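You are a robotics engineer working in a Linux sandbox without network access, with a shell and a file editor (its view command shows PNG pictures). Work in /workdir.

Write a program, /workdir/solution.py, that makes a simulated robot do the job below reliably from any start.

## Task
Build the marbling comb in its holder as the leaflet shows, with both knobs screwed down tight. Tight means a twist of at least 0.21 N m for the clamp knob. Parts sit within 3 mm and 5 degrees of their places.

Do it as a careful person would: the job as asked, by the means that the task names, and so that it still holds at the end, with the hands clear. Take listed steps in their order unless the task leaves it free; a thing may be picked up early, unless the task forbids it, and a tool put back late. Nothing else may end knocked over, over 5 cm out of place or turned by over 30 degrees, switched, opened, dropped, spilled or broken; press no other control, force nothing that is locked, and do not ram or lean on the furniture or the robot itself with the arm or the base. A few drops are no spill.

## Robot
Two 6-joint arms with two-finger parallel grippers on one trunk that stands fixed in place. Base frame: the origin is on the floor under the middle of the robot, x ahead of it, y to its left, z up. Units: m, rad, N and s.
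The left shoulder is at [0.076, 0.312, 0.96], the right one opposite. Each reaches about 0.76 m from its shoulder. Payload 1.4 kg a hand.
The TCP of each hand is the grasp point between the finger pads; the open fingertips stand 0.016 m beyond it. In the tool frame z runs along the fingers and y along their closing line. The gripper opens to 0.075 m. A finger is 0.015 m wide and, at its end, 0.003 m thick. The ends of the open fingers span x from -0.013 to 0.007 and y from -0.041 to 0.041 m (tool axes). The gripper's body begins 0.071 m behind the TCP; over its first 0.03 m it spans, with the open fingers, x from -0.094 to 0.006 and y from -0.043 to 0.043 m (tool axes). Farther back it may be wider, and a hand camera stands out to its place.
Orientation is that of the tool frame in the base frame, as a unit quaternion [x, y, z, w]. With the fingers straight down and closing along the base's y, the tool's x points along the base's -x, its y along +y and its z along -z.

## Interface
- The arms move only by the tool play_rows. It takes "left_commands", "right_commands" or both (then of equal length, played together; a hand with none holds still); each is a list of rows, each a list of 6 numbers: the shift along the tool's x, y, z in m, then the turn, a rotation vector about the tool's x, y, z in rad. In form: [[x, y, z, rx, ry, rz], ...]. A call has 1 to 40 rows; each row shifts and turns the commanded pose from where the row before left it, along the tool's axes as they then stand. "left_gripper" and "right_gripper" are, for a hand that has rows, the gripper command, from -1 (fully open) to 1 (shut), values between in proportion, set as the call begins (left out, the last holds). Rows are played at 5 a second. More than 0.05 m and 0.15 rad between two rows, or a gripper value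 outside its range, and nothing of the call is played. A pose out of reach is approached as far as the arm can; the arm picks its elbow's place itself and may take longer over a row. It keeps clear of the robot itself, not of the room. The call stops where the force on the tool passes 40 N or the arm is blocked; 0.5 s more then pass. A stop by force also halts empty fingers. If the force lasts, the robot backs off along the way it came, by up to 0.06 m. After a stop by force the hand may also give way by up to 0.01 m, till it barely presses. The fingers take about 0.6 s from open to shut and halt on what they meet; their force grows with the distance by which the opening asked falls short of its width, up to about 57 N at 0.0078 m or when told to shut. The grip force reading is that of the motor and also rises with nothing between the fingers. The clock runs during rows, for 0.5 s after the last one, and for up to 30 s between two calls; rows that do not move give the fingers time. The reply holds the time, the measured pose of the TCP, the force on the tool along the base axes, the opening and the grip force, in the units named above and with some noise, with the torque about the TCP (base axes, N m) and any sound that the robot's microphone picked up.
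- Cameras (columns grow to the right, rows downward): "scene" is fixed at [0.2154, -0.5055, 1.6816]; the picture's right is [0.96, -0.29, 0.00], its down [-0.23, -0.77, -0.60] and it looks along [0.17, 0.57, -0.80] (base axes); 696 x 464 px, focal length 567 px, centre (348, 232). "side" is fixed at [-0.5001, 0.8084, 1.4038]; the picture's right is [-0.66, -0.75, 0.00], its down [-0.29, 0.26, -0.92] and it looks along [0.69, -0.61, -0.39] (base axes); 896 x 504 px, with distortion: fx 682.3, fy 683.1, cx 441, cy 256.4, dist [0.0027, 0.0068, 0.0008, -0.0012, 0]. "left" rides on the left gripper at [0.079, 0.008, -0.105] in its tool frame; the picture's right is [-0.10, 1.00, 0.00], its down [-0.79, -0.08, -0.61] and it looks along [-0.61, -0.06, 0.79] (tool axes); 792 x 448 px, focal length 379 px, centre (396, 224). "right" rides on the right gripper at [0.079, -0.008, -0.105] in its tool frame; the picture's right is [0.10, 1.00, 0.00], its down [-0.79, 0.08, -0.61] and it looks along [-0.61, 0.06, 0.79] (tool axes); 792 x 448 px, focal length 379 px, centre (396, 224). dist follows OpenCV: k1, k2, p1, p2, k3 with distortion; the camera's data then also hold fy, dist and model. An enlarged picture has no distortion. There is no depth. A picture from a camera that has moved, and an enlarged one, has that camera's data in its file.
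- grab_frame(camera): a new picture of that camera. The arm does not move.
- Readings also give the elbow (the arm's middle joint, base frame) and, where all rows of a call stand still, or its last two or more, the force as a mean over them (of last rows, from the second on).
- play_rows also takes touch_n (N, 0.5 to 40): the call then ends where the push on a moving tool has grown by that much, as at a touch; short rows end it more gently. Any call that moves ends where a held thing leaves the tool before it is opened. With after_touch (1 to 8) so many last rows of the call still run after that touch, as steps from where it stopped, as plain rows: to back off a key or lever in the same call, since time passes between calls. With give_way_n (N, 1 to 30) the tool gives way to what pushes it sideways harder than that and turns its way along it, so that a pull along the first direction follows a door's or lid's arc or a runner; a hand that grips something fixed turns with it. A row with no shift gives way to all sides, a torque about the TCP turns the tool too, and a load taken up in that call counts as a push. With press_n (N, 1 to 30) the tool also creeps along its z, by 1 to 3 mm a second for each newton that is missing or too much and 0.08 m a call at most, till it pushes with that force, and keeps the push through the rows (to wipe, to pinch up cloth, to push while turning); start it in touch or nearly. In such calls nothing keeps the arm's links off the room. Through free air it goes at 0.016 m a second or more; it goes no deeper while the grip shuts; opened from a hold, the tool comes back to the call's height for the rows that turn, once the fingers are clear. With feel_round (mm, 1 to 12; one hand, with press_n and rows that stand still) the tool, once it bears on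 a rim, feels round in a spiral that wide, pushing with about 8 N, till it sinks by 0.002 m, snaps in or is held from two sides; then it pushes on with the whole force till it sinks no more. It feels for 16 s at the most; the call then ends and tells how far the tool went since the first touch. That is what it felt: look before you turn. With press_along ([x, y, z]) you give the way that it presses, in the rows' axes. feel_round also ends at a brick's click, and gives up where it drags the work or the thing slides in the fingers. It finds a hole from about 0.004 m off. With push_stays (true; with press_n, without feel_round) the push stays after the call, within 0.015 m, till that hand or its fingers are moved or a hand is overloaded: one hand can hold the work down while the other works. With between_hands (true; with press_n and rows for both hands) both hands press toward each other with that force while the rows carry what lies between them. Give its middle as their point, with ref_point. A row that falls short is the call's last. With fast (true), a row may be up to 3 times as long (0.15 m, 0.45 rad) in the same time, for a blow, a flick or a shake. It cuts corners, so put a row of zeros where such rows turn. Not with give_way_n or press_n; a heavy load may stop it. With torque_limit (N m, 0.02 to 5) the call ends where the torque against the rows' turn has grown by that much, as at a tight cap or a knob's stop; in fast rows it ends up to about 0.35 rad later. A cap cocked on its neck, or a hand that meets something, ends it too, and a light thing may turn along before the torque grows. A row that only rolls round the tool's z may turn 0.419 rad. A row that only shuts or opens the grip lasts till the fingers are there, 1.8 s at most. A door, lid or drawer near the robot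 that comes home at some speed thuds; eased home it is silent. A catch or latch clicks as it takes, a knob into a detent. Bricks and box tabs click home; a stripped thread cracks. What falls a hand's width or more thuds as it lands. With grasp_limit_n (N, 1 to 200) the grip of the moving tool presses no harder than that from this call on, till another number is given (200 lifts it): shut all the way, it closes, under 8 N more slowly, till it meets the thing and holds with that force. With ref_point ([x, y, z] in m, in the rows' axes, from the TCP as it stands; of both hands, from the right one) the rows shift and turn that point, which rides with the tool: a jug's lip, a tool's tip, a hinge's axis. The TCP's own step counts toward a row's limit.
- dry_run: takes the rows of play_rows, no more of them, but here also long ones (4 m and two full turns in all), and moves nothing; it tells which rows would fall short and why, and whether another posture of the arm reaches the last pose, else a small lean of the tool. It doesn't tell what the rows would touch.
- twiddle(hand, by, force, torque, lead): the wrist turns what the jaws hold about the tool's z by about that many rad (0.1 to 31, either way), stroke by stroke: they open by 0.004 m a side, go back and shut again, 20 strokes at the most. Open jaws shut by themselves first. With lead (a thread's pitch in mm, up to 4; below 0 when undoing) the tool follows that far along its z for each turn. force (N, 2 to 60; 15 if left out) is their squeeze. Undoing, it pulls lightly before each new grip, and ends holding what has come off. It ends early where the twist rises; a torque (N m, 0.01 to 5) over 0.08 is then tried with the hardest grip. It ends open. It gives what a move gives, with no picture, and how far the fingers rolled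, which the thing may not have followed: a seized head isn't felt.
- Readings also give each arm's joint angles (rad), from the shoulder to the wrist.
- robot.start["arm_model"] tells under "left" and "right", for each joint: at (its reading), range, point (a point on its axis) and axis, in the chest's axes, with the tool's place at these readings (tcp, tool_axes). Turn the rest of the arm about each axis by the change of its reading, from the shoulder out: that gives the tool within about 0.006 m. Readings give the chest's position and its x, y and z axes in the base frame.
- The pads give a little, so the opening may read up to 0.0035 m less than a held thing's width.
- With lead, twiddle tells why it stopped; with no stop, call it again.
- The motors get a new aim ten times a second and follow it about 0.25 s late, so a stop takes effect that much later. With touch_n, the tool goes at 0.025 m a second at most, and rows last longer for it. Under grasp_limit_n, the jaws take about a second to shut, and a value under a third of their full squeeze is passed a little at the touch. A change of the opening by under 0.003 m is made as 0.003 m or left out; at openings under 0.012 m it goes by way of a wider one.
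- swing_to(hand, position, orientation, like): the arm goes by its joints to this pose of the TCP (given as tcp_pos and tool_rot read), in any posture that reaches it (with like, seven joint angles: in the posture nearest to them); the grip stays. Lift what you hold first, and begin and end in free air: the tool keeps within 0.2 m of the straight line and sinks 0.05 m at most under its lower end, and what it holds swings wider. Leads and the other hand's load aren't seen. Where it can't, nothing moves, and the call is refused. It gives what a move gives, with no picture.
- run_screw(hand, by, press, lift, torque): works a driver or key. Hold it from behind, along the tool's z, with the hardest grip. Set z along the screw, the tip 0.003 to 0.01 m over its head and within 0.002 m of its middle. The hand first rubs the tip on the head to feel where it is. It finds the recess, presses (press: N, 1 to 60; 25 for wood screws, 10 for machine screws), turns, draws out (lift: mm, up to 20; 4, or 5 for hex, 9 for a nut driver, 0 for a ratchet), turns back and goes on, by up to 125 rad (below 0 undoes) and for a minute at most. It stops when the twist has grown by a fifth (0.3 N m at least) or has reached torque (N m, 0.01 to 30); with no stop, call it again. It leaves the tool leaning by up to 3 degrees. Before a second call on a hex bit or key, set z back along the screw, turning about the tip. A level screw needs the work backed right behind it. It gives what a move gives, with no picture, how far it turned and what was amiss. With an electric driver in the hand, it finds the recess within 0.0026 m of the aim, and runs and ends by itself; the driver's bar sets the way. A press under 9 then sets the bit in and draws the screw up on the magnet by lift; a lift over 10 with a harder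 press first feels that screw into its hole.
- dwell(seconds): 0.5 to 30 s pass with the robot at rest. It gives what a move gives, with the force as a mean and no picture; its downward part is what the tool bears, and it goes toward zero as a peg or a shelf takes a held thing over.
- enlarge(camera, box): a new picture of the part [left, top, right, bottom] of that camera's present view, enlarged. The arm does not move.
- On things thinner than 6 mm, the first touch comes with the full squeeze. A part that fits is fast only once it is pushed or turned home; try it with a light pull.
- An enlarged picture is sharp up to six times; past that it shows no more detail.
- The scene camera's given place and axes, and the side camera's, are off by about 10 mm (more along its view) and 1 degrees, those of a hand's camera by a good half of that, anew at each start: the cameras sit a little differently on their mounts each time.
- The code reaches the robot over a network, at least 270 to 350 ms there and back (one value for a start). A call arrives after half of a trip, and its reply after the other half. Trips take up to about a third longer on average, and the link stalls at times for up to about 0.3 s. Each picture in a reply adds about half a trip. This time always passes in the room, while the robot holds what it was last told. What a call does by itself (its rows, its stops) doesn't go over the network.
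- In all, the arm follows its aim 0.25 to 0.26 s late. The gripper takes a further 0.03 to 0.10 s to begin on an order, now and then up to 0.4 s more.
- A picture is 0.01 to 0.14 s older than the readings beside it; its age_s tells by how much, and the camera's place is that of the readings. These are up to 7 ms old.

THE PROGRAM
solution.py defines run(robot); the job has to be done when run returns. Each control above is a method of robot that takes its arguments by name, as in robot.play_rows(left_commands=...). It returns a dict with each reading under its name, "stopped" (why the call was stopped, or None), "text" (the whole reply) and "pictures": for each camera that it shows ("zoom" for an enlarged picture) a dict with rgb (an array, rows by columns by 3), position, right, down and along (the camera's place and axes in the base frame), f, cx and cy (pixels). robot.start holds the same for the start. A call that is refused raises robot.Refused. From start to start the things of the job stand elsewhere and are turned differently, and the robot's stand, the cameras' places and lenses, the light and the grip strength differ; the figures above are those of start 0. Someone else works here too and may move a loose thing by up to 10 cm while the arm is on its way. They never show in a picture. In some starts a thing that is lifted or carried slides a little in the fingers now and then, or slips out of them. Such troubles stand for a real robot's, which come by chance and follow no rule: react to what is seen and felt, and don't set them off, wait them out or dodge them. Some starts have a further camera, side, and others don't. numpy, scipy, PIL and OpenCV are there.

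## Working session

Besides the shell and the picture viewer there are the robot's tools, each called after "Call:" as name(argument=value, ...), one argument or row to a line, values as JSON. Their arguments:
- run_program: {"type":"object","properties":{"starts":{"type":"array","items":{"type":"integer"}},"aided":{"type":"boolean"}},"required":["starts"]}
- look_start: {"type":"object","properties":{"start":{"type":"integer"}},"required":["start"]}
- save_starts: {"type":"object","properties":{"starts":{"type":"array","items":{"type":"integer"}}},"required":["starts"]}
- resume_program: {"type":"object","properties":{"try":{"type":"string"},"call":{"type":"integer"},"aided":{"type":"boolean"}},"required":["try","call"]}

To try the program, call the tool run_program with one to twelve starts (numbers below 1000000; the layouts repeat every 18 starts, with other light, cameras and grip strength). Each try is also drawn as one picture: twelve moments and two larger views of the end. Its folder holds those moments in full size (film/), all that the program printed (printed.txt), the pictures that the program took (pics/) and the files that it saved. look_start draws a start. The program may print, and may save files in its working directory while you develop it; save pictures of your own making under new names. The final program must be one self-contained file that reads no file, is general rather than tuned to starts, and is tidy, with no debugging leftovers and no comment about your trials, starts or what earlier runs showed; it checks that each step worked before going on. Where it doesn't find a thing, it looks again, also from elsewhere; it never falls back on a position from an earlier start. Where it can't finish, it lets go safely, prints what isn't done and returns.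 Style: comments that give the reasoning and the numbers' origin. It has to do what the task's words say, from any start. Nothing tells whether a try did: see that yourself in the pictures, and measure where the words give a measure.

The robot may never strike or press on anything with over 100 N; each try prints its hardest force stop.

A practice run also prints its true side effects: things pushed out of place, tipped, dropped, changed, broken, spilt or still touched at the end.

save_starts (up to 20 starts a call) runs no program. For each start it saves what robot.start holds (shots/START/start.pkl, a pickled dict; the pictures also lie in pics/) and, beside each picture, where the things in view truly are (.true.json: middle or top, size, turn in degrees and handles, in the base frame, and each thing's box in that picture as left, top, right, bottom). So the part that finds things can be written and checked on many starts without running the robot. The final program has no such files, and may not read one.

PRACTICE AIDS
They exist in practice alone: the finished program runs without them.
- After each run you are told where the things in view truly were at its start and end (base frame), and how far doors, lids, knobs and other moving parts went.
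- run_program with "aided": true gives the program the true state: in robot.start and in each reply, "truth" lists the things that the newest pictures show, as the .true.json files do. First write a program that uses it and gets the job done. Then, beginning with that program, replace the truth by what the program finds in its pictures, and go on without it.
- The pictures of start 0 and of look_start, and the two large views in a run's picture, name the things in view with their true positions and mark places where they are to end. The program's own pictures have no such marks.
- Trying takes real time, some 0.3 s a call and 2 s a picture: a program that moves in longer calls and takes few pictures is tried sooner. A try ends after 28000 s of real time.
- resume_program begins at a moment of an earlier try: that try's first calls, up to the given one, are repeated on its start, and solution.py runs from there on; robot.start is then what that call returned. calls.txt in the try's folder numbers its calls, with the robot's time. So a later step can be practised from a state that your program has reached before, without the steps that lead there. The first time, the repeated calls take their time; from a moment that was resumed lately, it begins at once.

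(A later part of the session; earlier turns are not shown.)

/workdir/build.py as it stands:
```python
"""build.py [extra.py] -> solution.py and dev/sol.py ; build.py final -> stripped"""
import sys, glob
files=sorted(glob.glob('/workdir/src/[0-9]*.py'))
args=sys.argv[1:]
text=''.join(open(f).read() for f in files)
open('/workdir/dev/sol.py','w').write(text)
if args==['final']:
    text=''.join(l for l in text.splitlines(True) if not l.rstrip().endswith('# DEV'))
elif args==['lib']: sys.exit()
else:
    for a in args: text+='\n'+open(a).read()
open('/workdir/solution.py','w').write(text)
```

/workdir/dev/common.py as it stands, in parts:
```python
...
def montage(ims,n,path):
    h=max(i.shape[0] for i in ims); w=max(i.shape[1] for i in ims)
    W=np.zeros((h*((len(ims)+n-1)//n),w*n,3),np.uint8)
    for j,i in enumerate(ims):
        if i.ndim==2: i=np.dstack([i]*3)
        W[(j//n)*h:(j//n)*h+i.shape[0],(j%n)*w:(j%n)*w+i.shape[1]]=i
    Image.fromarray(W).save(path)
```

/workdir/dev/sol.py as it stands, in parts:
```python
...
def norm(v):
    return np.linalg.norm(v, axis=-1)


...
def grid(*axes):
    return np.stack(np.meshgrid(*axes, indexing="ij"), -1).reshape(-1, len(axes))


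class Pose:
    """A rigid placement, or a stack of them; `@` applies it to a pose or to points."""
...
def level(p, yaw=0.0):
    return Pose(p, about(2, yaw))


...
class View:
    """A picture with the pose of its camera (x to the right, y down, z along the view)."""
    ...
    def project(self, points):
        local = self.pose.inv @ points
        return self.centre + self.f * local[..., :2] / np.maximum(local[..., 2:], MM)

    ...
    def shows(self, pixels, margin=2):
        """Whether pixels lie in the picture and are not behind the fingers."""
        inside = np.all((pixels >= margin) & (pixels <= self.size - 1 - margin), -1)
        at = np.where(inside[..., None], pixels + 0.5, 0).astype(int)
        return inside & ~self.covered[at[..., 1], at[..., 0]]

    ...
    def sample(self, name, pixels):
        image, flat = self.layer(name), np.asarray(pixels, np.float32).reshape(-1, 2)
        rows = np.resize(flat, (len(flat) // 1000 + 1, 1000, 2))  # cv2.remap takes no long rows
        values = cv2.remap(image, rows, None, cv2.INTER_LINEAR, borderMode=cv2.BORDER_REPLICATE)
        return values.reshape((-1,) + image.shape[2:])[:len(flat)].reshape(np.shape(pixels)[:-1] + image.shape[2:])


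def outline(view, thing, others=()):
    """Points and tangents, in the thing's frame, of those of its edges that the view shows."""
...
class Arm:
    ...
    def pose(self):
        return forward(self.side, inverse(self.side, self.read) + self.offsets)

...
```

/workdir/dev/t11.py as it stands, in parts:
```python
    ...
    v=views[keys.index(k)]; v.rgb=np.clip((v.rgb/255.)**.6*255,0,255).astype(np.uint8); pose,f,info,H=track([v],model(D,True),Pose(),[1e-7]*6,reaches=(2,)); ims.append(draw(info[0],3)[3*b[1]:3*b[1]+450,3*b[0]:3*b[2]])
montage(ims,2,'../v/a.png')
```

View /workdir/v/a.png

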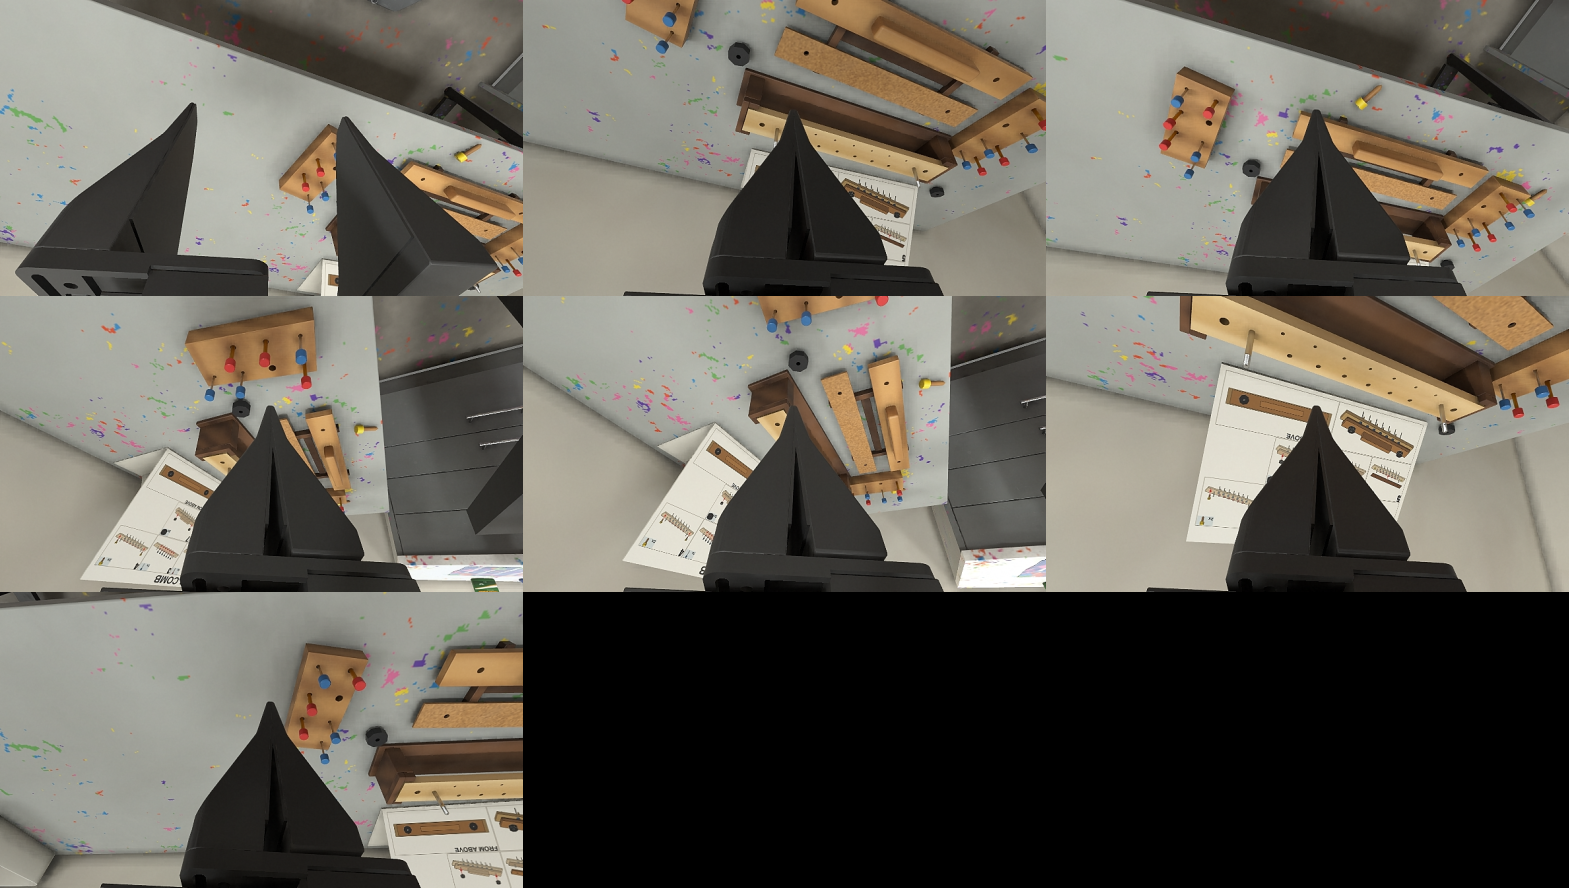

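```bash
cd /workdir/dev
cat > sv.py <<'EOF'
from common import *
from sol import *
def mkview(rgb,pose,f=379.3,cx=396,cy=224,white=None):
    return View(dict(rgb=rgb,f=f,cx=cx,cy=cy,right=[1,0,0],down=[0,1,0],along=[0,0,1],position=[0,0,0]),pose,white)
def survey(s):
    d=pickle.load(open(glob.glob(f'/workdir/runs/00[89]_start{s}/survey.pkl')[0],'rb')); V=[]
    for r in d['views']:
        v=mkview(r['rgb'],Pose(r['p'],r['R'])); v.covered=np.unpackbits(r['covered']).reshape(448,792)>0; v.side=r['side']; V.append(v)
    return level(d['x'][:3],d['x'][3]),V
def top(V,z,x0=0.25,x1=0.85,y0=-0.55,y1=0.55,res=0.002):
    xs=np.arange(x1,x0,-res); ys=np.arange(y1,y0,-res); X=grid(xs,ys,[z]); C=[]; W=[]
    for v in V:
        uv=v.project(X); ok=v.shows(uv); c=v.sample('rgb',uv)/v.white*190; d=X-v.pose.p
        C.append(c); W.append(ok*(np.abs(d[:,2])/norm(d))**8/norm(d)**2)
    C=np.array(C); W=np.array(W); W=(W/(W.max(0)+1e-12))**6
    return np.clip((C*W[...,None]).sum(0)/(W.sum(0)[:,None]+1e-9),0,255).astype(np.uint8).reshape(len(xs),len(ys),3)
def dots(v,things,scale=1,others=(),im=None):
    im=cv2.resize(np.clip((v.rgb/255.)**.75*255,0,255).astype(np.uint8),None,fx=scale,fy=scale,interpolation=cv2.INTER_CUBIC) if im is None else im
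    for t in things:
        P,T=outline(v,t,others)
        for uv in v.project(t.pose@P): cv2.circle(im,tuple(int(round(x)) for x in ((uv+0.5)*scale-0.5)*8),5,(0,255,0),-1,cv2.LINE_AA,3)
    return im
def crop(v,things,X,w,size=(390,300)):
    k=size[0]/(v.f*w/norm(X-v.pose.p)); c=v.project(X); M=np.array([[k,0,size[0]/2-k*c[0]],[0,k,size[1]/2-k*c[1]]])
    im=cv2.warpAffine(np.clip((v.rgb/255.)**.7*255,0,255).astype(np.uint8),M,size,flags=cv2.INTER_CUBIC)
    for t in things:
        P,T=outline(v,t)
        for uv in v.project(t.pose@P): cv2.circle(im,tuple(int(round(x)) for x in (M@np.r_[uv,1])*8),6,(0,255,0),-1,cv2.LINE_AA,3)
    return im
EOF
cat > t15.py <<'EOF'
from sv import *
import sys
ims=[]
for s in map(int,sys.argv[1:]):
    H,V=survey(s); im=top(V,0.745,0.27,0.87,-.52,.52).copy()
    px=lambda p:(int((.52-p[1])/.002),int((.87-p[0])/.002))
    cv2.polylines(im,[np.array([px(H@np.array([a*.0395,b*.2,0])) for a,b in ((1,1),(1,-1),(-1,-1),(-1,1))])],True,(0,255,0))
    for y in (-.3,.3):
        for r in (.5,.6,.7): cv2.circle(im,px((.06,y)),int(r/.002),(0,0,255))
    cv2.putText(im,str(s),(5,20),0,.7,(255,0,0),2); ims.append(im)
montage(ims,3,'../v/a.png')
EOF
python t15.py 0 1 2 3 4 5 6 7 8; cp ../v/a.png ../v/b.png; python t15.py 9 10 11 12 13 14 15 16 17
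```

```text
(no output)
```

View /workdir/v/b.png

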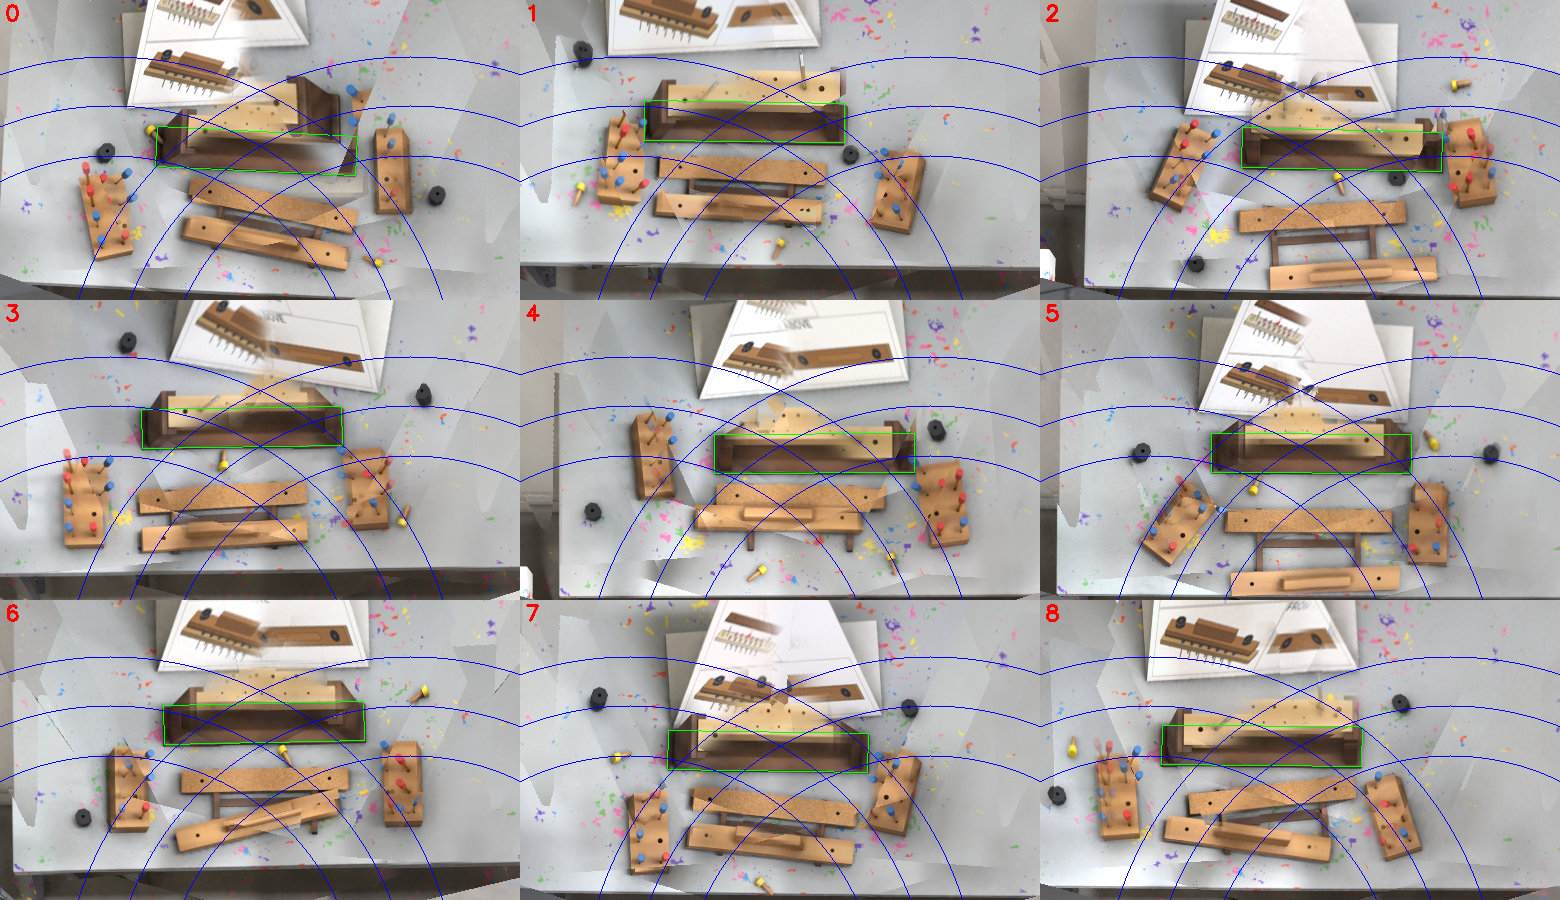

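View /workdir/v/a.png

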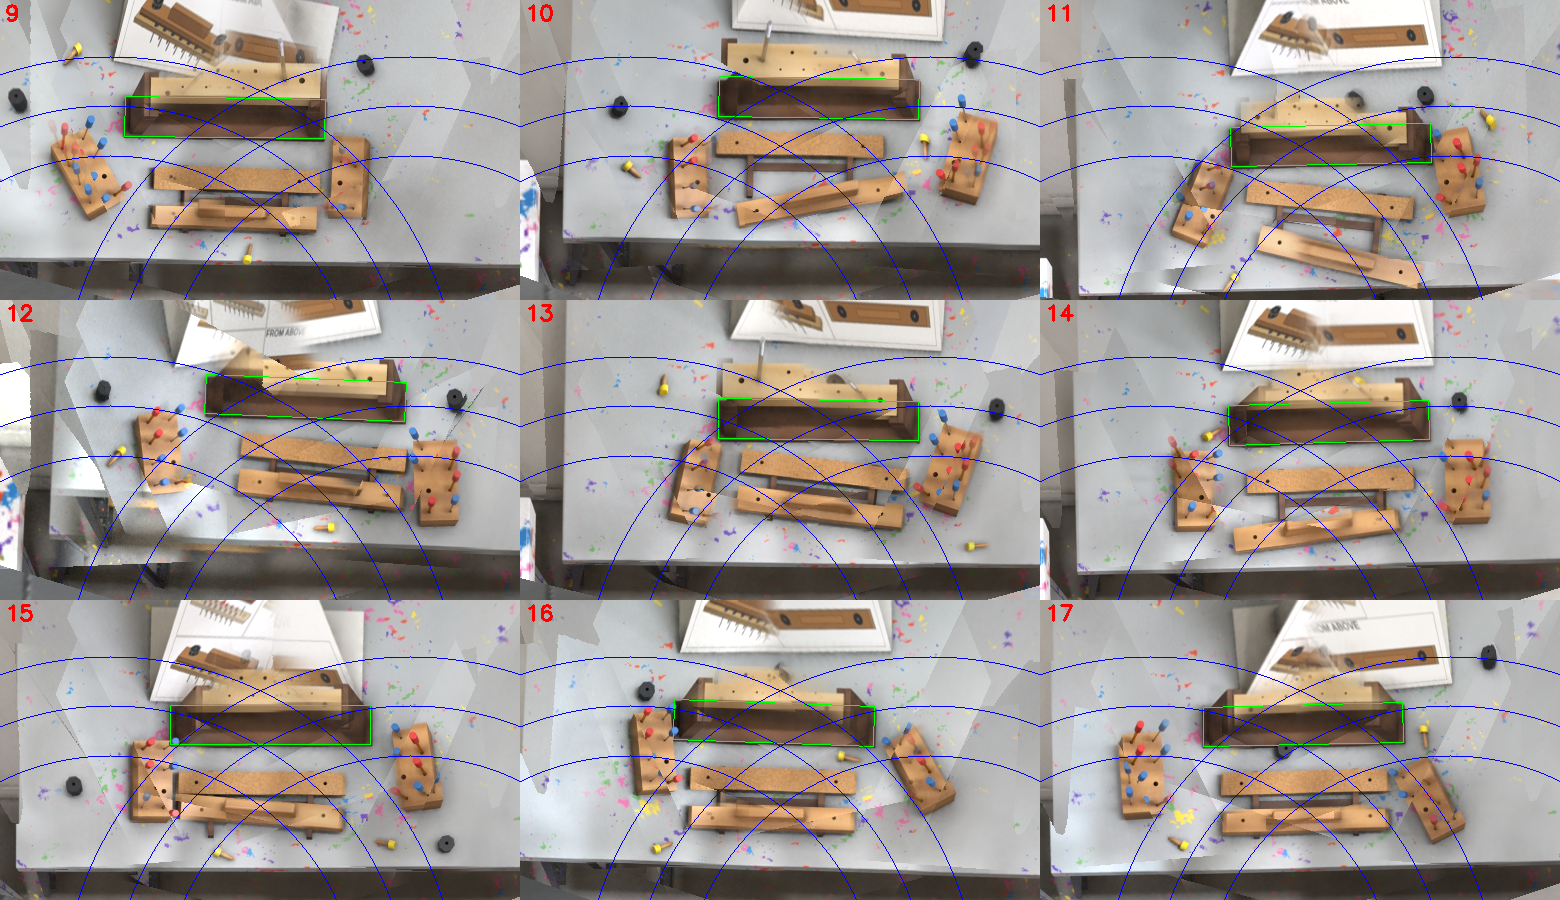

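```bash
cd /workdir; ls src dev runs; wc -l src/*.py
```

```text
dev:
common.py
e1.py
e2.py
e3.py
e4.py
e5.py
kin.py
kin0.py
lib0.py
sol.py
sv.py
t1.py
t10.py
t11.py
t12.py
t13.py
t14.py
t15.py
t2.py
t3.py
t4.py
t5.py
t6.py
t7.py
t8.py
t9.py
vis0.py

runs:
002_start9
003_start0
004_start0
004_start1
004_start2
004_start3
005_start14
006_start14
007_start0
007_start14
007_start4
007_start9
008_start0
008_start1
008_start2
008_start3
008_start4
008_start5
008_start6
008_start7
008_start8
009_start10
009_start11
009_start12
009_start13
009_start14
009_start15
009_start16
009_start17
009_start9

src:
05_dev.py
10_geometry.py
20_vision.py
25_parts.py
30_arm.py
   15 src/05_dev.py
  270 src/10_geometry.py
  187 src/20_vision.py
   30 src/25_parts.py
  239 src/30_arm.py
  741 total
```

```bash
cd /workdir; cat build.py; cat src/00* src/05_dev.py src/10_geometry.py
```

```text
"""build.py [extra.py] -> solution.py and dev/sol.py ; build.py final -> stripped"""
import sys, glob
files=sorted(glob.glob('/workdir/src/[0-9]*.py'))
args=sys.argv[1:]
text=''.join(open(f).read() for f in files)
open('/workdir/dev/sol.py','w').write(text)
if args==['final']:
    text=''.join(l for l in text.splitlines(True) if not l.rstrip().endswith('# DEV'))
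elif args==['lib']: sys.exit()
else:
    for a in args: text+='\n'+open(a).read()
open('/workdir/solution.py','w').write(text)
import pickle as _pickle, time as _time, os as _os  # DEV
import numpy as _np  # DEV
_np.set_printoptions(precision=4, suppress=True, linewidth=200)  # DEV
_LOG = None  # DEV
_VIEWS = []  # DEV
_ONLINE = [False]  # DEV
def note(*a):  # DEV
    global _LOG  # DEV
    if not _ONLINE[0]: return print(*a) if _os.environ.get('V') else None  # DEV
    _LOG = _LOG or open('log.txt', 'w')  # DEV
    print(*a, file=_LOG, flush=True)  # DEV
def keep_view(v):  # DEV
    _VIEWS.append(dict(side=v.side, angles=v.angles, opening=v.opening, p=v.pose.p, R=v.pose.R, white=v.white))  # DEV
    note('view', len(_VIEWS) - 1)  # DEV
    if _ONLINE[0]: _pickle.dump(_VIEWS, open('views.pkl', 'wb'))  # DEV
import cv2
import numpy as np
from scipy.spatial.transform import Rotation

MM = 1e-3
DEG = np.pi / 180
UP = np.array([0.0, 0.0, 1.0])
SIDE = {"left": 1, "right": -1}


class Trouble(Exception):
    """A step did not work; the caller looks again and tries anew."""


# ---------------------------------------------------------------- geometry

def unit(v):
    v = np.asarray(v, float)
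    return v / np.maximum(np.linalg.norm(v, axis=-1, keepdims=True), 1e-12)


def norm(v):
    return np.linalg.norm(v, axis=-1)


def turn(vector):
    """Rotation matrices of rotation vectors."""
    vector = np.asarray(vector, float)
    matrices = Rotation.from_rotvec(vector.reshape(-1, 3)).as_matrix()
    return matrices.reshape(vector.shape + (3,))


def turn_vector(matrix):
    return Rotation.from_matrix(matrix.reshape(-1, 3, 3)).as_rotvec().reshape(matrix.shape[:-1])


def about(axis, angle):
    """Rotation matrices about the x (0), y (1) or z (2) axis."""
    return turn(np.multiply.outer(angle, np.eye(3)[axis]))


def wrap(angle, period=2 * np.pi):
    return (angle + period / 2) % period - period / 2


def bearing(v):
    return np.arctan2(v[..., 1], v[..., 0])


def grid(*axes):
    return np.stack(np.meshgrid(*axes, indexing="ij"), -1).reshape(-1, len(axes))


class Pose:
    """A rigid placement, or a stack of them; `@` applies it to a pose or to points."""

    def __init__(self, p=(0, 0, 0), R=np.eye(3)):
        p, R = np.asarray(p, float), np.asarray(R, float)
        stack = np.broadcast_shapes(p.shape[:-1], R.shape[:-2])
        self.p, self.R = np.broadcast_to(p, stack + (3,)), np.broadcast_to(R, stack + (3, 3))

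    def __matmul__(self, other):
        if isinstance(other, Pose):
            return Pose(self.p + (self.R @ other.p[..., None])[..., 0], self.R @ other.R)
        points = np.asarray(other, float)
        if points.ndim == 1:
            return self.p + self.R @ points
        return points @ np.swapaxes(self.R, -1, -2) + self.p[..., None, :]

    def __add__(self, shift):
        return Pose(self.p + shift, self.R)

    def __getitem__(self, index):
        return Pose(self.p[index], self.R[index])

    @property
    def inv(self):
        back = np.swapaxes(self.R, -1, -2)
        return Pose(-(back @ self.p[..., None])[..., 0], back)

    @property
    def yaw(self):
        return bearing(self.R[..., 0])

    def turned(self, vector, centre):
        """This pose swung by a rotation vector round a fixed point."""
        R = turn(vector)
        return Pose(centre + (R @ (self.p - centre)[..., None])[..., 0], R @ self.R)

    def minus(self, other):
        """Shift and rotation vector that lead from the other pose to this one."""
        return np.concatenate([self.p - other.p, turn_vector(self.R @ np.swapaxes(other.R, -1, -2))], -1)


def level(p, yaw=0.0):
    return Pose(p, about(2, yaw))


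def hand_turn(heading, tilt):
    """Tool axes with a level closing line and the fingers tilted from straight down toward `heading`."""
    return about(2, heading) @ about(1, np.pi - np.asarray(tilt))


def jacobian(function, x):
    here = function(x)
    return np.column_stack([(function(x + 1e-6 * e) - here) / 1e-6 for e in np.eye(len(x))])


def gauss_newton(residuals, x, steps=4):
    """Least squares on residuals given in standard deviations (those beyond 3 count ever less).

    Returns the solution and its covariance.
    """
    x = np.array(x, float)
    for _ in range(steps):
        r = residuals(x)
        J = jacobian(residuals, x)
        weighted = J.T / np.hypot(1, r / 3)
        x -= np.linalg.solve(weighted @ J, weighted @ r)
    return x, np.linalg.inv(weighted @ J)


RANDOM = np.random.default_rng(0)


def anneal(score, spread, count=3000, rounds=7):
    """The best-scoring vector within +-spread, by random search in shrinking steps."""
    spread = np.asarray(spread, float)
    x = RANDOM.uniform(-1, 1, (4 * count, len(spread))) * spread
    for k in range(rounds):
        best = x[np.argsort(-score(x))[:60]]
        x = best[RANDOM.integers(60, size=count)] + RANDOM.normal(size=(count, len(spread))) * spread * 0.2 * 0.6 ** k
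        x[:60] = best
    scores = score(x)
    return x[scores.argmax()], scores.max()


# ---------------------------------------------------------------- solids
# A solid gives the edges that a camera at `eye` sees (points and tangents), tells which
# points it hides, and how far points are from it.

def line_points(a, b, step):
    n = max(2, int(round(norm(b - a) / step)))
    return a + (np.arange(n)[:, None] + 0.5) / n * (b - a), np.tile(unit(b - a), (n, 1))


def arc_points(centre, radius, first, last, step):
    n = max(4, int(round((last - first) * radius / step)))
    a = first + (last - first) * (np.arange(n) + 0.5) / n
    return centre + radius * np.c_[np.cos(a), np.sin(a), 0 * a], np.c_[-np.sin(a), np.cos(a), 0 * a]


def polygon(radius, corners, centre=(0, 0)):
    """A regular polygon whose flats are `radius` from its middle, one of them facing +x."""
    a = 2 * np.pi * (np.arange(corners) + 0.5) / corners
    return np.c_[np.cos(a), np.sin(a)] * radius / np.cos(np.pi / corners) + centre


class Prism:
    """An upright prism on a convex, counter-clockwise polygon."""

    def __init__(self, corners, foot, top, step=6 * MM):
        self.corners, self.foot, self.top, self.step = np.array(corners, float), foot, top, step
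        sides = unit(np.roll(self.corners, -1, 0) - self.corners)
        outward = np.c_[sides[:, 1], -sides[:, 0], np.zeros(len(sides))]
        self.normals = np.vstack([outward, UP, -UP])
        self.offsets = np.r_[(outward[:, :2] * self.corners).sum(1), top, -foot]

    def edges(self, eye):
        facing, n, found = self.normals @ eye > self.offsets, len(self.corners), []
        for i in range(n):
            a, b = self.corners[i], self.corners[(i + 1) % n]
            for other, start, end in ((n, np.r_[a, self.top], np.r_[b, self.top]),
                                      (n + 1, np.r_[a, self.foot], np.r_[b, self.foot]),
                                      ((i - 1) % n, np.r_[a, self.foot], np.r_[a, self.top])):
                if facing[i] or facing[other]:
                    found.append(line_points(start, end, self.step))
        return found

    def hides(self, eye, points, margin):
        room, speed = self.offsets + margin - points @ self.normals.T, (eye - points) @ self.normals.T
        t = room / np.where(np.abs(speed) < 1e-12, 1e-12, speed)
        return np.where(speed < 0, t, 0).max(1).clip(0) < np.where(speed >= 0, t, 1).min(1).clip(None, 1)

    def distance(self, points):
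        beyond = points @ self.normals.T - self.offsets
        side, end = beyond[..., :-2].max(-1), beyond[..., -2:].max(-1)
        return np.where((side > 0) & (end > 0), np.hypot(side, end), np.maximum(side, end))


def box(xs, ys, zs, step=6):
    """A box from its extents in mm."""
    (x0, x1), (y0, y1), (z0, z1) = (np.sort(v) * MM for v in (xs, ys, zs))
    return Prism([(x0, y0), (x1, y0), (x1, y1), (x0, y1)], z0, z1, step * MM)


class Rod(Prism):
    """An upright cylinder, or a cone with two radii (foot, top); sizes in mm."""

    def __init__(self, radii, zs, centre=(0, 0), rims=(True, True), step=1.0):
        self.radii, self.rims = np.broadcast_to(radii, 2) * MM, rims
        self.centre = np.r_[centre, 0] * MM
        outline = polygon(0.97 * self.radii.mean(), 12, self.centre[:2])
        super().__init__(outline, zs[0] * MM, zs[1] * MM, step * MM)

    def edges(self, eye):
        v, found = eye - self.centre, []
        slope = (self.radii[1] - self.radii[0]) / (self.top - self.foot)
        cosine = (self.radii[0] + slope * (v[2] - self.foot)) / np.hypot(v[0], v[1])
        facing, half = bearing(v), np.arccos(np.clip(cosine, -1, 1))
        ends = self.centre + self.foot * UP, self.centre + self.top * UP
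        if abs(cosine) < 1:
            for a in (facing - half, facing + half):
                out = np.array([np.cos(a), np.sin(a), 0])
                found.append(line_points(ends[0] + self.radii[0] * out, ends[1] + self.radii[1] * out, self.step))
        for end, radius, whole, drawn in zip(ends, self.radii, (v[2] < self.foot, v[2] > self.top), self.rims):
            seen = np.pi if whole else half
            if drawn and seen > 0:
                found.append(arc_points(end, radius, facing - seen, facing + seen, self.step))
        return found


class Mark:
    """Something that shows edges but has no body."""

    def hides(self, eye, points, margin):
        return np.zeros(len(points), bool)

    def distance(self, points):
        return np.ones(points.shape[:-1])


class Hole(Mark):
    """The rim of a hole in a top face; sizes in mm."""

    def __init__(self, centre, radius):
        self.centre, self.radius = np.array(centre) * MM, radius * MM

    def edges(self, eye):
        return [arc_points(self.centre, self.radius, 0, 2 * np.pi, 0.8 * MM)] if eye[2] > self.centre[2] else []


class Wire(Mark):
    """A line through given points that shows as an edge from wherever it is looked at."""

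    def __init__(self, points, step):
        self.points, self.step = points, step

    def edges(self, eye):
        return [line_points(a, b, self.step) for a, b in zip(self.points, self.points[1:])]


class Thing:
    """Solids at a pose."""

    def __init__(self, kind, solids, pose):
        self.kind, self.solids, self.pose = kind, solids, pose

    def at(self, pose):
        return Thing(self.kind, self.solids, pose)

    def hides(self, eye, points, margin=0.7 * MM):
        back = self.pose.inv
        eye, points = back @ eye, back @ points
        return np.any([solid.hides(eye, points, margin) for solid in self.solids], 0)

    def distance(self, points):
        points = self.pose.inv @ points
        return np.min([solid.distance(points) for solid in self.solids], 0)
cat: 'src/00*': No such file or directory
```

```bash
cd /workdir; cat src/20_vision.py src/25_parts.py
```

```text
# ---------------------------------------------------------------- pictures

class View:
    """A picture with the pose of its camera (x to the right, y down, z along the view)."""

    def __init__(self, picture, pose=None, white=None):
        self.rgb, self.f = picture["rgb"], picture["f"]
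        self.centre = np.array([picture["cx"], picture["cy"]]) - 0.5
        self.size = np.array(self.rgb.shape[1::-1])
        axes = np.column_stack([picture["right"], picture["down"], picture["along"]])
        self.pose = pose or Pose(picture["position"], turn(turn_vector(axes)))
        self.covered = np.zeros(self.rgb.shape[:2], bool)
        self.white = self.find_white() if white is None else white
        self.layers = {}

    def find_white(self):
        """The colour of the bright, neutral surfaces: it takes out exposure and colour cast."""
        pixels = self.rgb[:self.size[1] * 6 // 10:4, ::4].reshape(-1, 3) + 4.0
        neutral = np.abs(np.diff(np.log(pixels))).max(1) < 0.2
        neutral &= pixels[:, 1] > 0.5 * np.percentile(pixels[:, 1], 80)
        return np.median(pixels[neutral] if neutral.any() else pixels, 0)

    def project(self, points):
        local = self.pose.inv @ points
        return self.centre + self.f * local[..., :2] / np.maximum(local[..., 2:], MM)

    def ray(self, pixels):
        flat = (np.asarray(pixels, float) - self.centre) / self.f
        return np.concatenate([flat, np.ones_like(flat[..., :1])], -1) @ self.pose.R.T

    def on_level(self, pixels, height):
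        ray = self.ray(pixels)
        return self.pose.p + ray * (height - self.pose.p[2]) / np.minimum(ray[..., 2:], -1e-3)

    def shows(self, pixels, margin=2):
        """Whether pixels lie in the picture and are not behind the fingers."""
        inside = np.all((pixels >= margin) & (pixels <= self.size - 1 - margin), -1)
        at = np.where(inside[..., None], pixels + 0.5, 0).astype(int)
        return inside & ~self.covered[at[..., 1], at[..., 0]]

    def layer(self, name):
        """The smoothed picture ("rgb"), its "tint", the way its "edges" run, or its match with a named colour."""
        if name not in self.layers:
            if name == "rgb":
                image = cv2.GaussianBlur(self.rgb.astype(np.float32), (0, 0), 0.7)
            elif name == "tint":
                red, green, blue = np.moveaxis(np.log((self.layer("rgb") + 4) / self.white), -1, 0)
                image = np.dstack([red - green, green - blue, green])
            elif name == "edges":  # doubled angles, so that blurring keeps lines and cancels speckle
                dx, dy = (cv2.Sobel(np.sqrt(self.layer("rgb")), -1, *order) for order in ((1, 0), (0, 1)))
                strength = (dx * dx + dy * dy).sum(-1, keepdims=True)
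                image = np.dstack([(dx * dx - dy * dy).sum(-1), 2 * (dx * dy).sum(-1)]) / (strength + 6)
                image = 2 * cv2.GaussianBlur(image, (0, 0), 2.5)
            else:
                tint, spread = COLOURS[name]
                image = np.exp(-0.5 * (((self.layer("tint") - tint) / spread) ** 2).sum(-1) ** 2 / 4)
            self.layers[name] = image.astype(np.float32)
        return self.layers[name]

    def sample(self, name, pixels):
        image, flat = self.layer(name), np.asarray(pixels, np.float32).reshape(-1, 2)
        rows = np.resize(flat, (len(flat) // 1000 + 1, 1000, 2))  # cv2.remap takes no long rows
        values = cv2.remap(image, rows, None, cv2.INTER_LINEAR, borderMode=cv2.BORDER_REPLICATE)
        return values.reshape((-1,) + image.shape[2:])[:len(flat)].reshape(np.shape(pixels)[:-1] + image.shape[2:])


def outline(view, thing, others=()):
    """Points and tangents, in the thing's frame, of those of its edges that the view shows."""
    eye = thing.pose.inv @ view.pose.p
    points, tangents = map(np.concatenate, zip(*[edge for solid in thing.solids for edge in solid.edges(eye)]))
    placed = thing.pose @ points
    seen = view.shows(view.project(placed), 3) & ~thing.hides(view.pose.p, placed, -0.3 * MM)
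    for other in others:
        seen[seen] = ~other.hides(view.pose.p, placed[seen])
    return points[seen], tangents[seen]


def find_edges(view, points, tangents, reach):
    """Across each outline point: its normal, and the place and strength of up to three steps in colour."""
    pixels = view.project(points)
    along = unit(view.project(points + 1e-4 * tangents) - pixels)
    normals = np.c_[-along[:, 1], along[:, 0]]
    steps = np.arange(-reach - 1.5, reach + 1.6, 0.5)
    scan = pixels[:, None] + steps[:, None] * normals[:, None]
    colours = sum(view.sample("rgb", scan + k * along[:, None]) for k in (-1, 0, 1)) / 3
    slope = norm(colours[:, 2:] - colours[:, :-2])
    before, here, after = slope[:, :-2], slope[:, 1:-1], slope[:, 2:]
    peak = (here >= before) & (here > after) & (here > np.maximum(2.5, 0.2 * slope.max(1, keepdims=True)))
    places = steps[2:-2] + 0.25 * (before - after) / np.minimum(before - 2 * here + after, -1e-6)
    best = np.argsort(-(peak * np.sqrt(here) * np.exp(-0.5 * (places / reach) ** 2)), 1)[:, :3]
    places, strengths = (np.take_along_axis(v, best, 1) for v in (places, here * peak))
    return normals, (pixels * normals).sum(1)[:, None] + places, strengths


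class Fit:
    """A pose found from edges, the share and number of outline points that lie on one, and its information."""

    def __init__(self, pose, on_edge, information):
        self.pose, self.information, self.count = pose, information, int(on_edge.sum())
        self.share = self.count / max(len(on_edge), 1)


def as_root(spread):
    return np.diag(spread) if np.ndim(spread) == 1 else spread


def track(views, thing, spread, reaches=(6, 4, 2.5), others=(), pivot=None, slack=1.0):
    """Pulls a thing's outline onto the edges in the views.

    `spread` is how far the given pose may be off (shift and turn round `pivot`, base axes; six standard
    deviations or a root of their covariance), `reaches` how many pixels to search in each round, and
    `slack` how many pixels a good point may stay off.
    """
    root = as_root(spread)
    pose, stiffness = thing.pose, np.linalg.inv(root @ root.T)
    pivot = np.zeros(3) if pivot is None else pose.inv @ pivot
    for reach in reaches:
        scans = []
        for view in views:
            points, tangents = outline(view, thing.at(pose), others)
            if len(points):
                scans.append((view, points) + find_edges(view, pose @ points, tangents @ pose.R.T, reach * slack))
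        for step in range(1, 6):
            width, centre = slack * max(0.9, reach * 0.55 ** step), pose @ pivot
            drift = np.r_[centre - thing.pose @ pivot, pose.minus(thing.pose)[3:]]
            information, pull, on_edge = stiffness.copy(), -stiffness @ drift, [np.zeros(0, bool)]
            for view, points, normals, places, strengths in scans:
                placed = pose @ points
                local = view.pose.inv @ placed
                gaps = places - (view.project(placed) * normals).sum(1)[:, None]
                weights = np.minimum(strengths / 12, 1) / (1 + (gaps / width) ** 2) ** 2
                pick = np.arange(len(gaps)), weights.argmax(1)
                across = np.c_[normals, -(normals * local[:, :2]).sum(1) / local[:, 2]] * view.f / local[:, 2:]
                across = across @ view.pose.R.T
                J = np.c_[across, np.cross(placed - centre, across)]
                weighted = J.T * weights[pick] / width ** 2
                information += weighted @ J
                pull += weighted @ gaps[pick]
                on_edge.append((strengths[pick] > 0) & (np.abs(gaps[pick]) < 1.2 * slack))
            change = np.linalg.solve(information, pull)
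            pose = pose.turned(change[3:], centre) + change[:3]
    return Fit(pose, np.concatenate(on_edge), information)


def colour_match(view, poses, patches, unseen=0.3):
    """For a stack of poses of a thing: how well its patches (colour name, points) show their colours."""
    total = 0
    for colour, points in patches:
        pixels = view.project(poses @ points)
        total = total + np.where(view.shows(pixels), view.sample(colour, pixels), unseen).mean(-1)
    return total / len(patches)


def locate(views, thing, spread, patches=(), others=(), pivot=None):
    """Finds a thing that may be too far off for tracking: by its colours, then by the run of its edges."""
    root, pivot = as_root(spread), thing.pose.p if pivot is None else pivot

    def poses(x):
        change = x @ root.T
        return thing.pose.turned(change[..., 3:], pivot) + change[..., :3]

    def colours(x):
        return np.mean([colour_match(view, poses(x), patches) for view in views], 0) if patches else 0

    start = anneal(colours, [3] * 6, rounds=3)[0] if patches else np.zeros(6)
    probes = []
    for view in views:
        points, tangents = outline(view, thing.at(poses(start)), others)
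        if len(points) > 10:
            pixels = view.project(poses(start) @ points)
            along = unit(view.project(poses(start) @ (points + 1e-4 * tangents)) - pixels)
            share = np.minimum(norm(np.diff(pixels, axis=0, append=pixels[-1:])), 6) ** 2
            pick = RANDOM.choice(len(points), 160 // len(views), p=share / share.sum())
            x, y = along[pick].T
            probes.append((view, points[pick], np.c_[y * y - x * x, -2 * x * y]))

    def score(x):
        total = colours(start + x) - 0.003 * ((start + x) ** 2).sum(-1)
        for view, points, ways in probes:
            pixels = view.project(poses(start + x) @ points)
            total += ((view.sample("edges", pixels) * ways).sum(-1).clip(0) * view.shows(pixels)).mean(-1) / len(probes)
        return total

    change, _ = anneal(score, [1.5 if patches else 3] * 6, 1500, 8)
    return track(views, thing.at(poses(start + change)), 2 * root, (6, 4, 2.5), others, pivot)


# ---------------------------------------------------------------- the kit
# Sizes are in mm, from fitting each part's outline to calibrated pictures.

# Tints are log(red/green), log(green/blue) and log(green), each relative to the neutral surfaces;
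# the second triple is how far shading and reflections move them.
COLOURS = {
    "pale wood": ((0.18, 0.33, -0.1), (0.05, 0.07, 0.35)),
    "dark wood": ((0.30, 0.22, -0.9), (0.09, 0.09, 0.4)),
    "neutral": ((0.0, 0.0, -0.1), (0.06, 0.07, 0.4)),
}

# The pin bar's frame: origin in the middle of its top, x away from the robot, y along the bar.
BAR_HEIGHT = 71.5 * MM
STUD_Y, STUD_HEIGHT = 128, 38.7
THICK_HOLES = [(12.5, 34 * (k + 0.5), 0) for k in range(-3, 3)]
THIN_HOLES = [(-12.5, 34 * k, 0) for k in range(-3, 4)]
PEG_HOLES = [(0, 153 * s, 0) for s in (-1, 1)]
BAR = ([box((-25.1, 25.1), (-180.1, 180.1), (-12, 0))]
       + [Rod(2.9, (0, STUD_HEIGHT), (0, s * STUD_Y), rims=(False, False), step=2) for s in (-1, 1)]
       + [Hole(c, r) for holes, r in ((THICK_HOLES, 2.56), (THIN_HOLES, 1.64), (PEG_HOLES, 4.08)) for c in holes])
HOLDER = ([box((-39.5, 39.5), (-199.6, 199.6), (-71, -64.8), 10)]
          + [box((-35.6, 35.6), (s * 166.7, s * 189.7), (-64.8, -2.4)) for s in (-1, 1)])
HOLDER_PATCHES = [
    ("pale wood", grid((-20, 0, 20), np.linspace(-172, 172, 12), [0]) * MM),
    ("dark wood", np.r_[grid([-33], np.linspace(-190, 190, 14), [-65]), grid([-35], (-178, 178), (-50, -30, -10)),
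                        grid((-20, 0, 20), (-185, 185), [-2])] * MM),
    ("neutral", np.r_[grid([-50], np.linspace(-190, 190, 12), [-71]), grid((-30, 0, 30), (-210, 210), [-2])] * MM),
]
```

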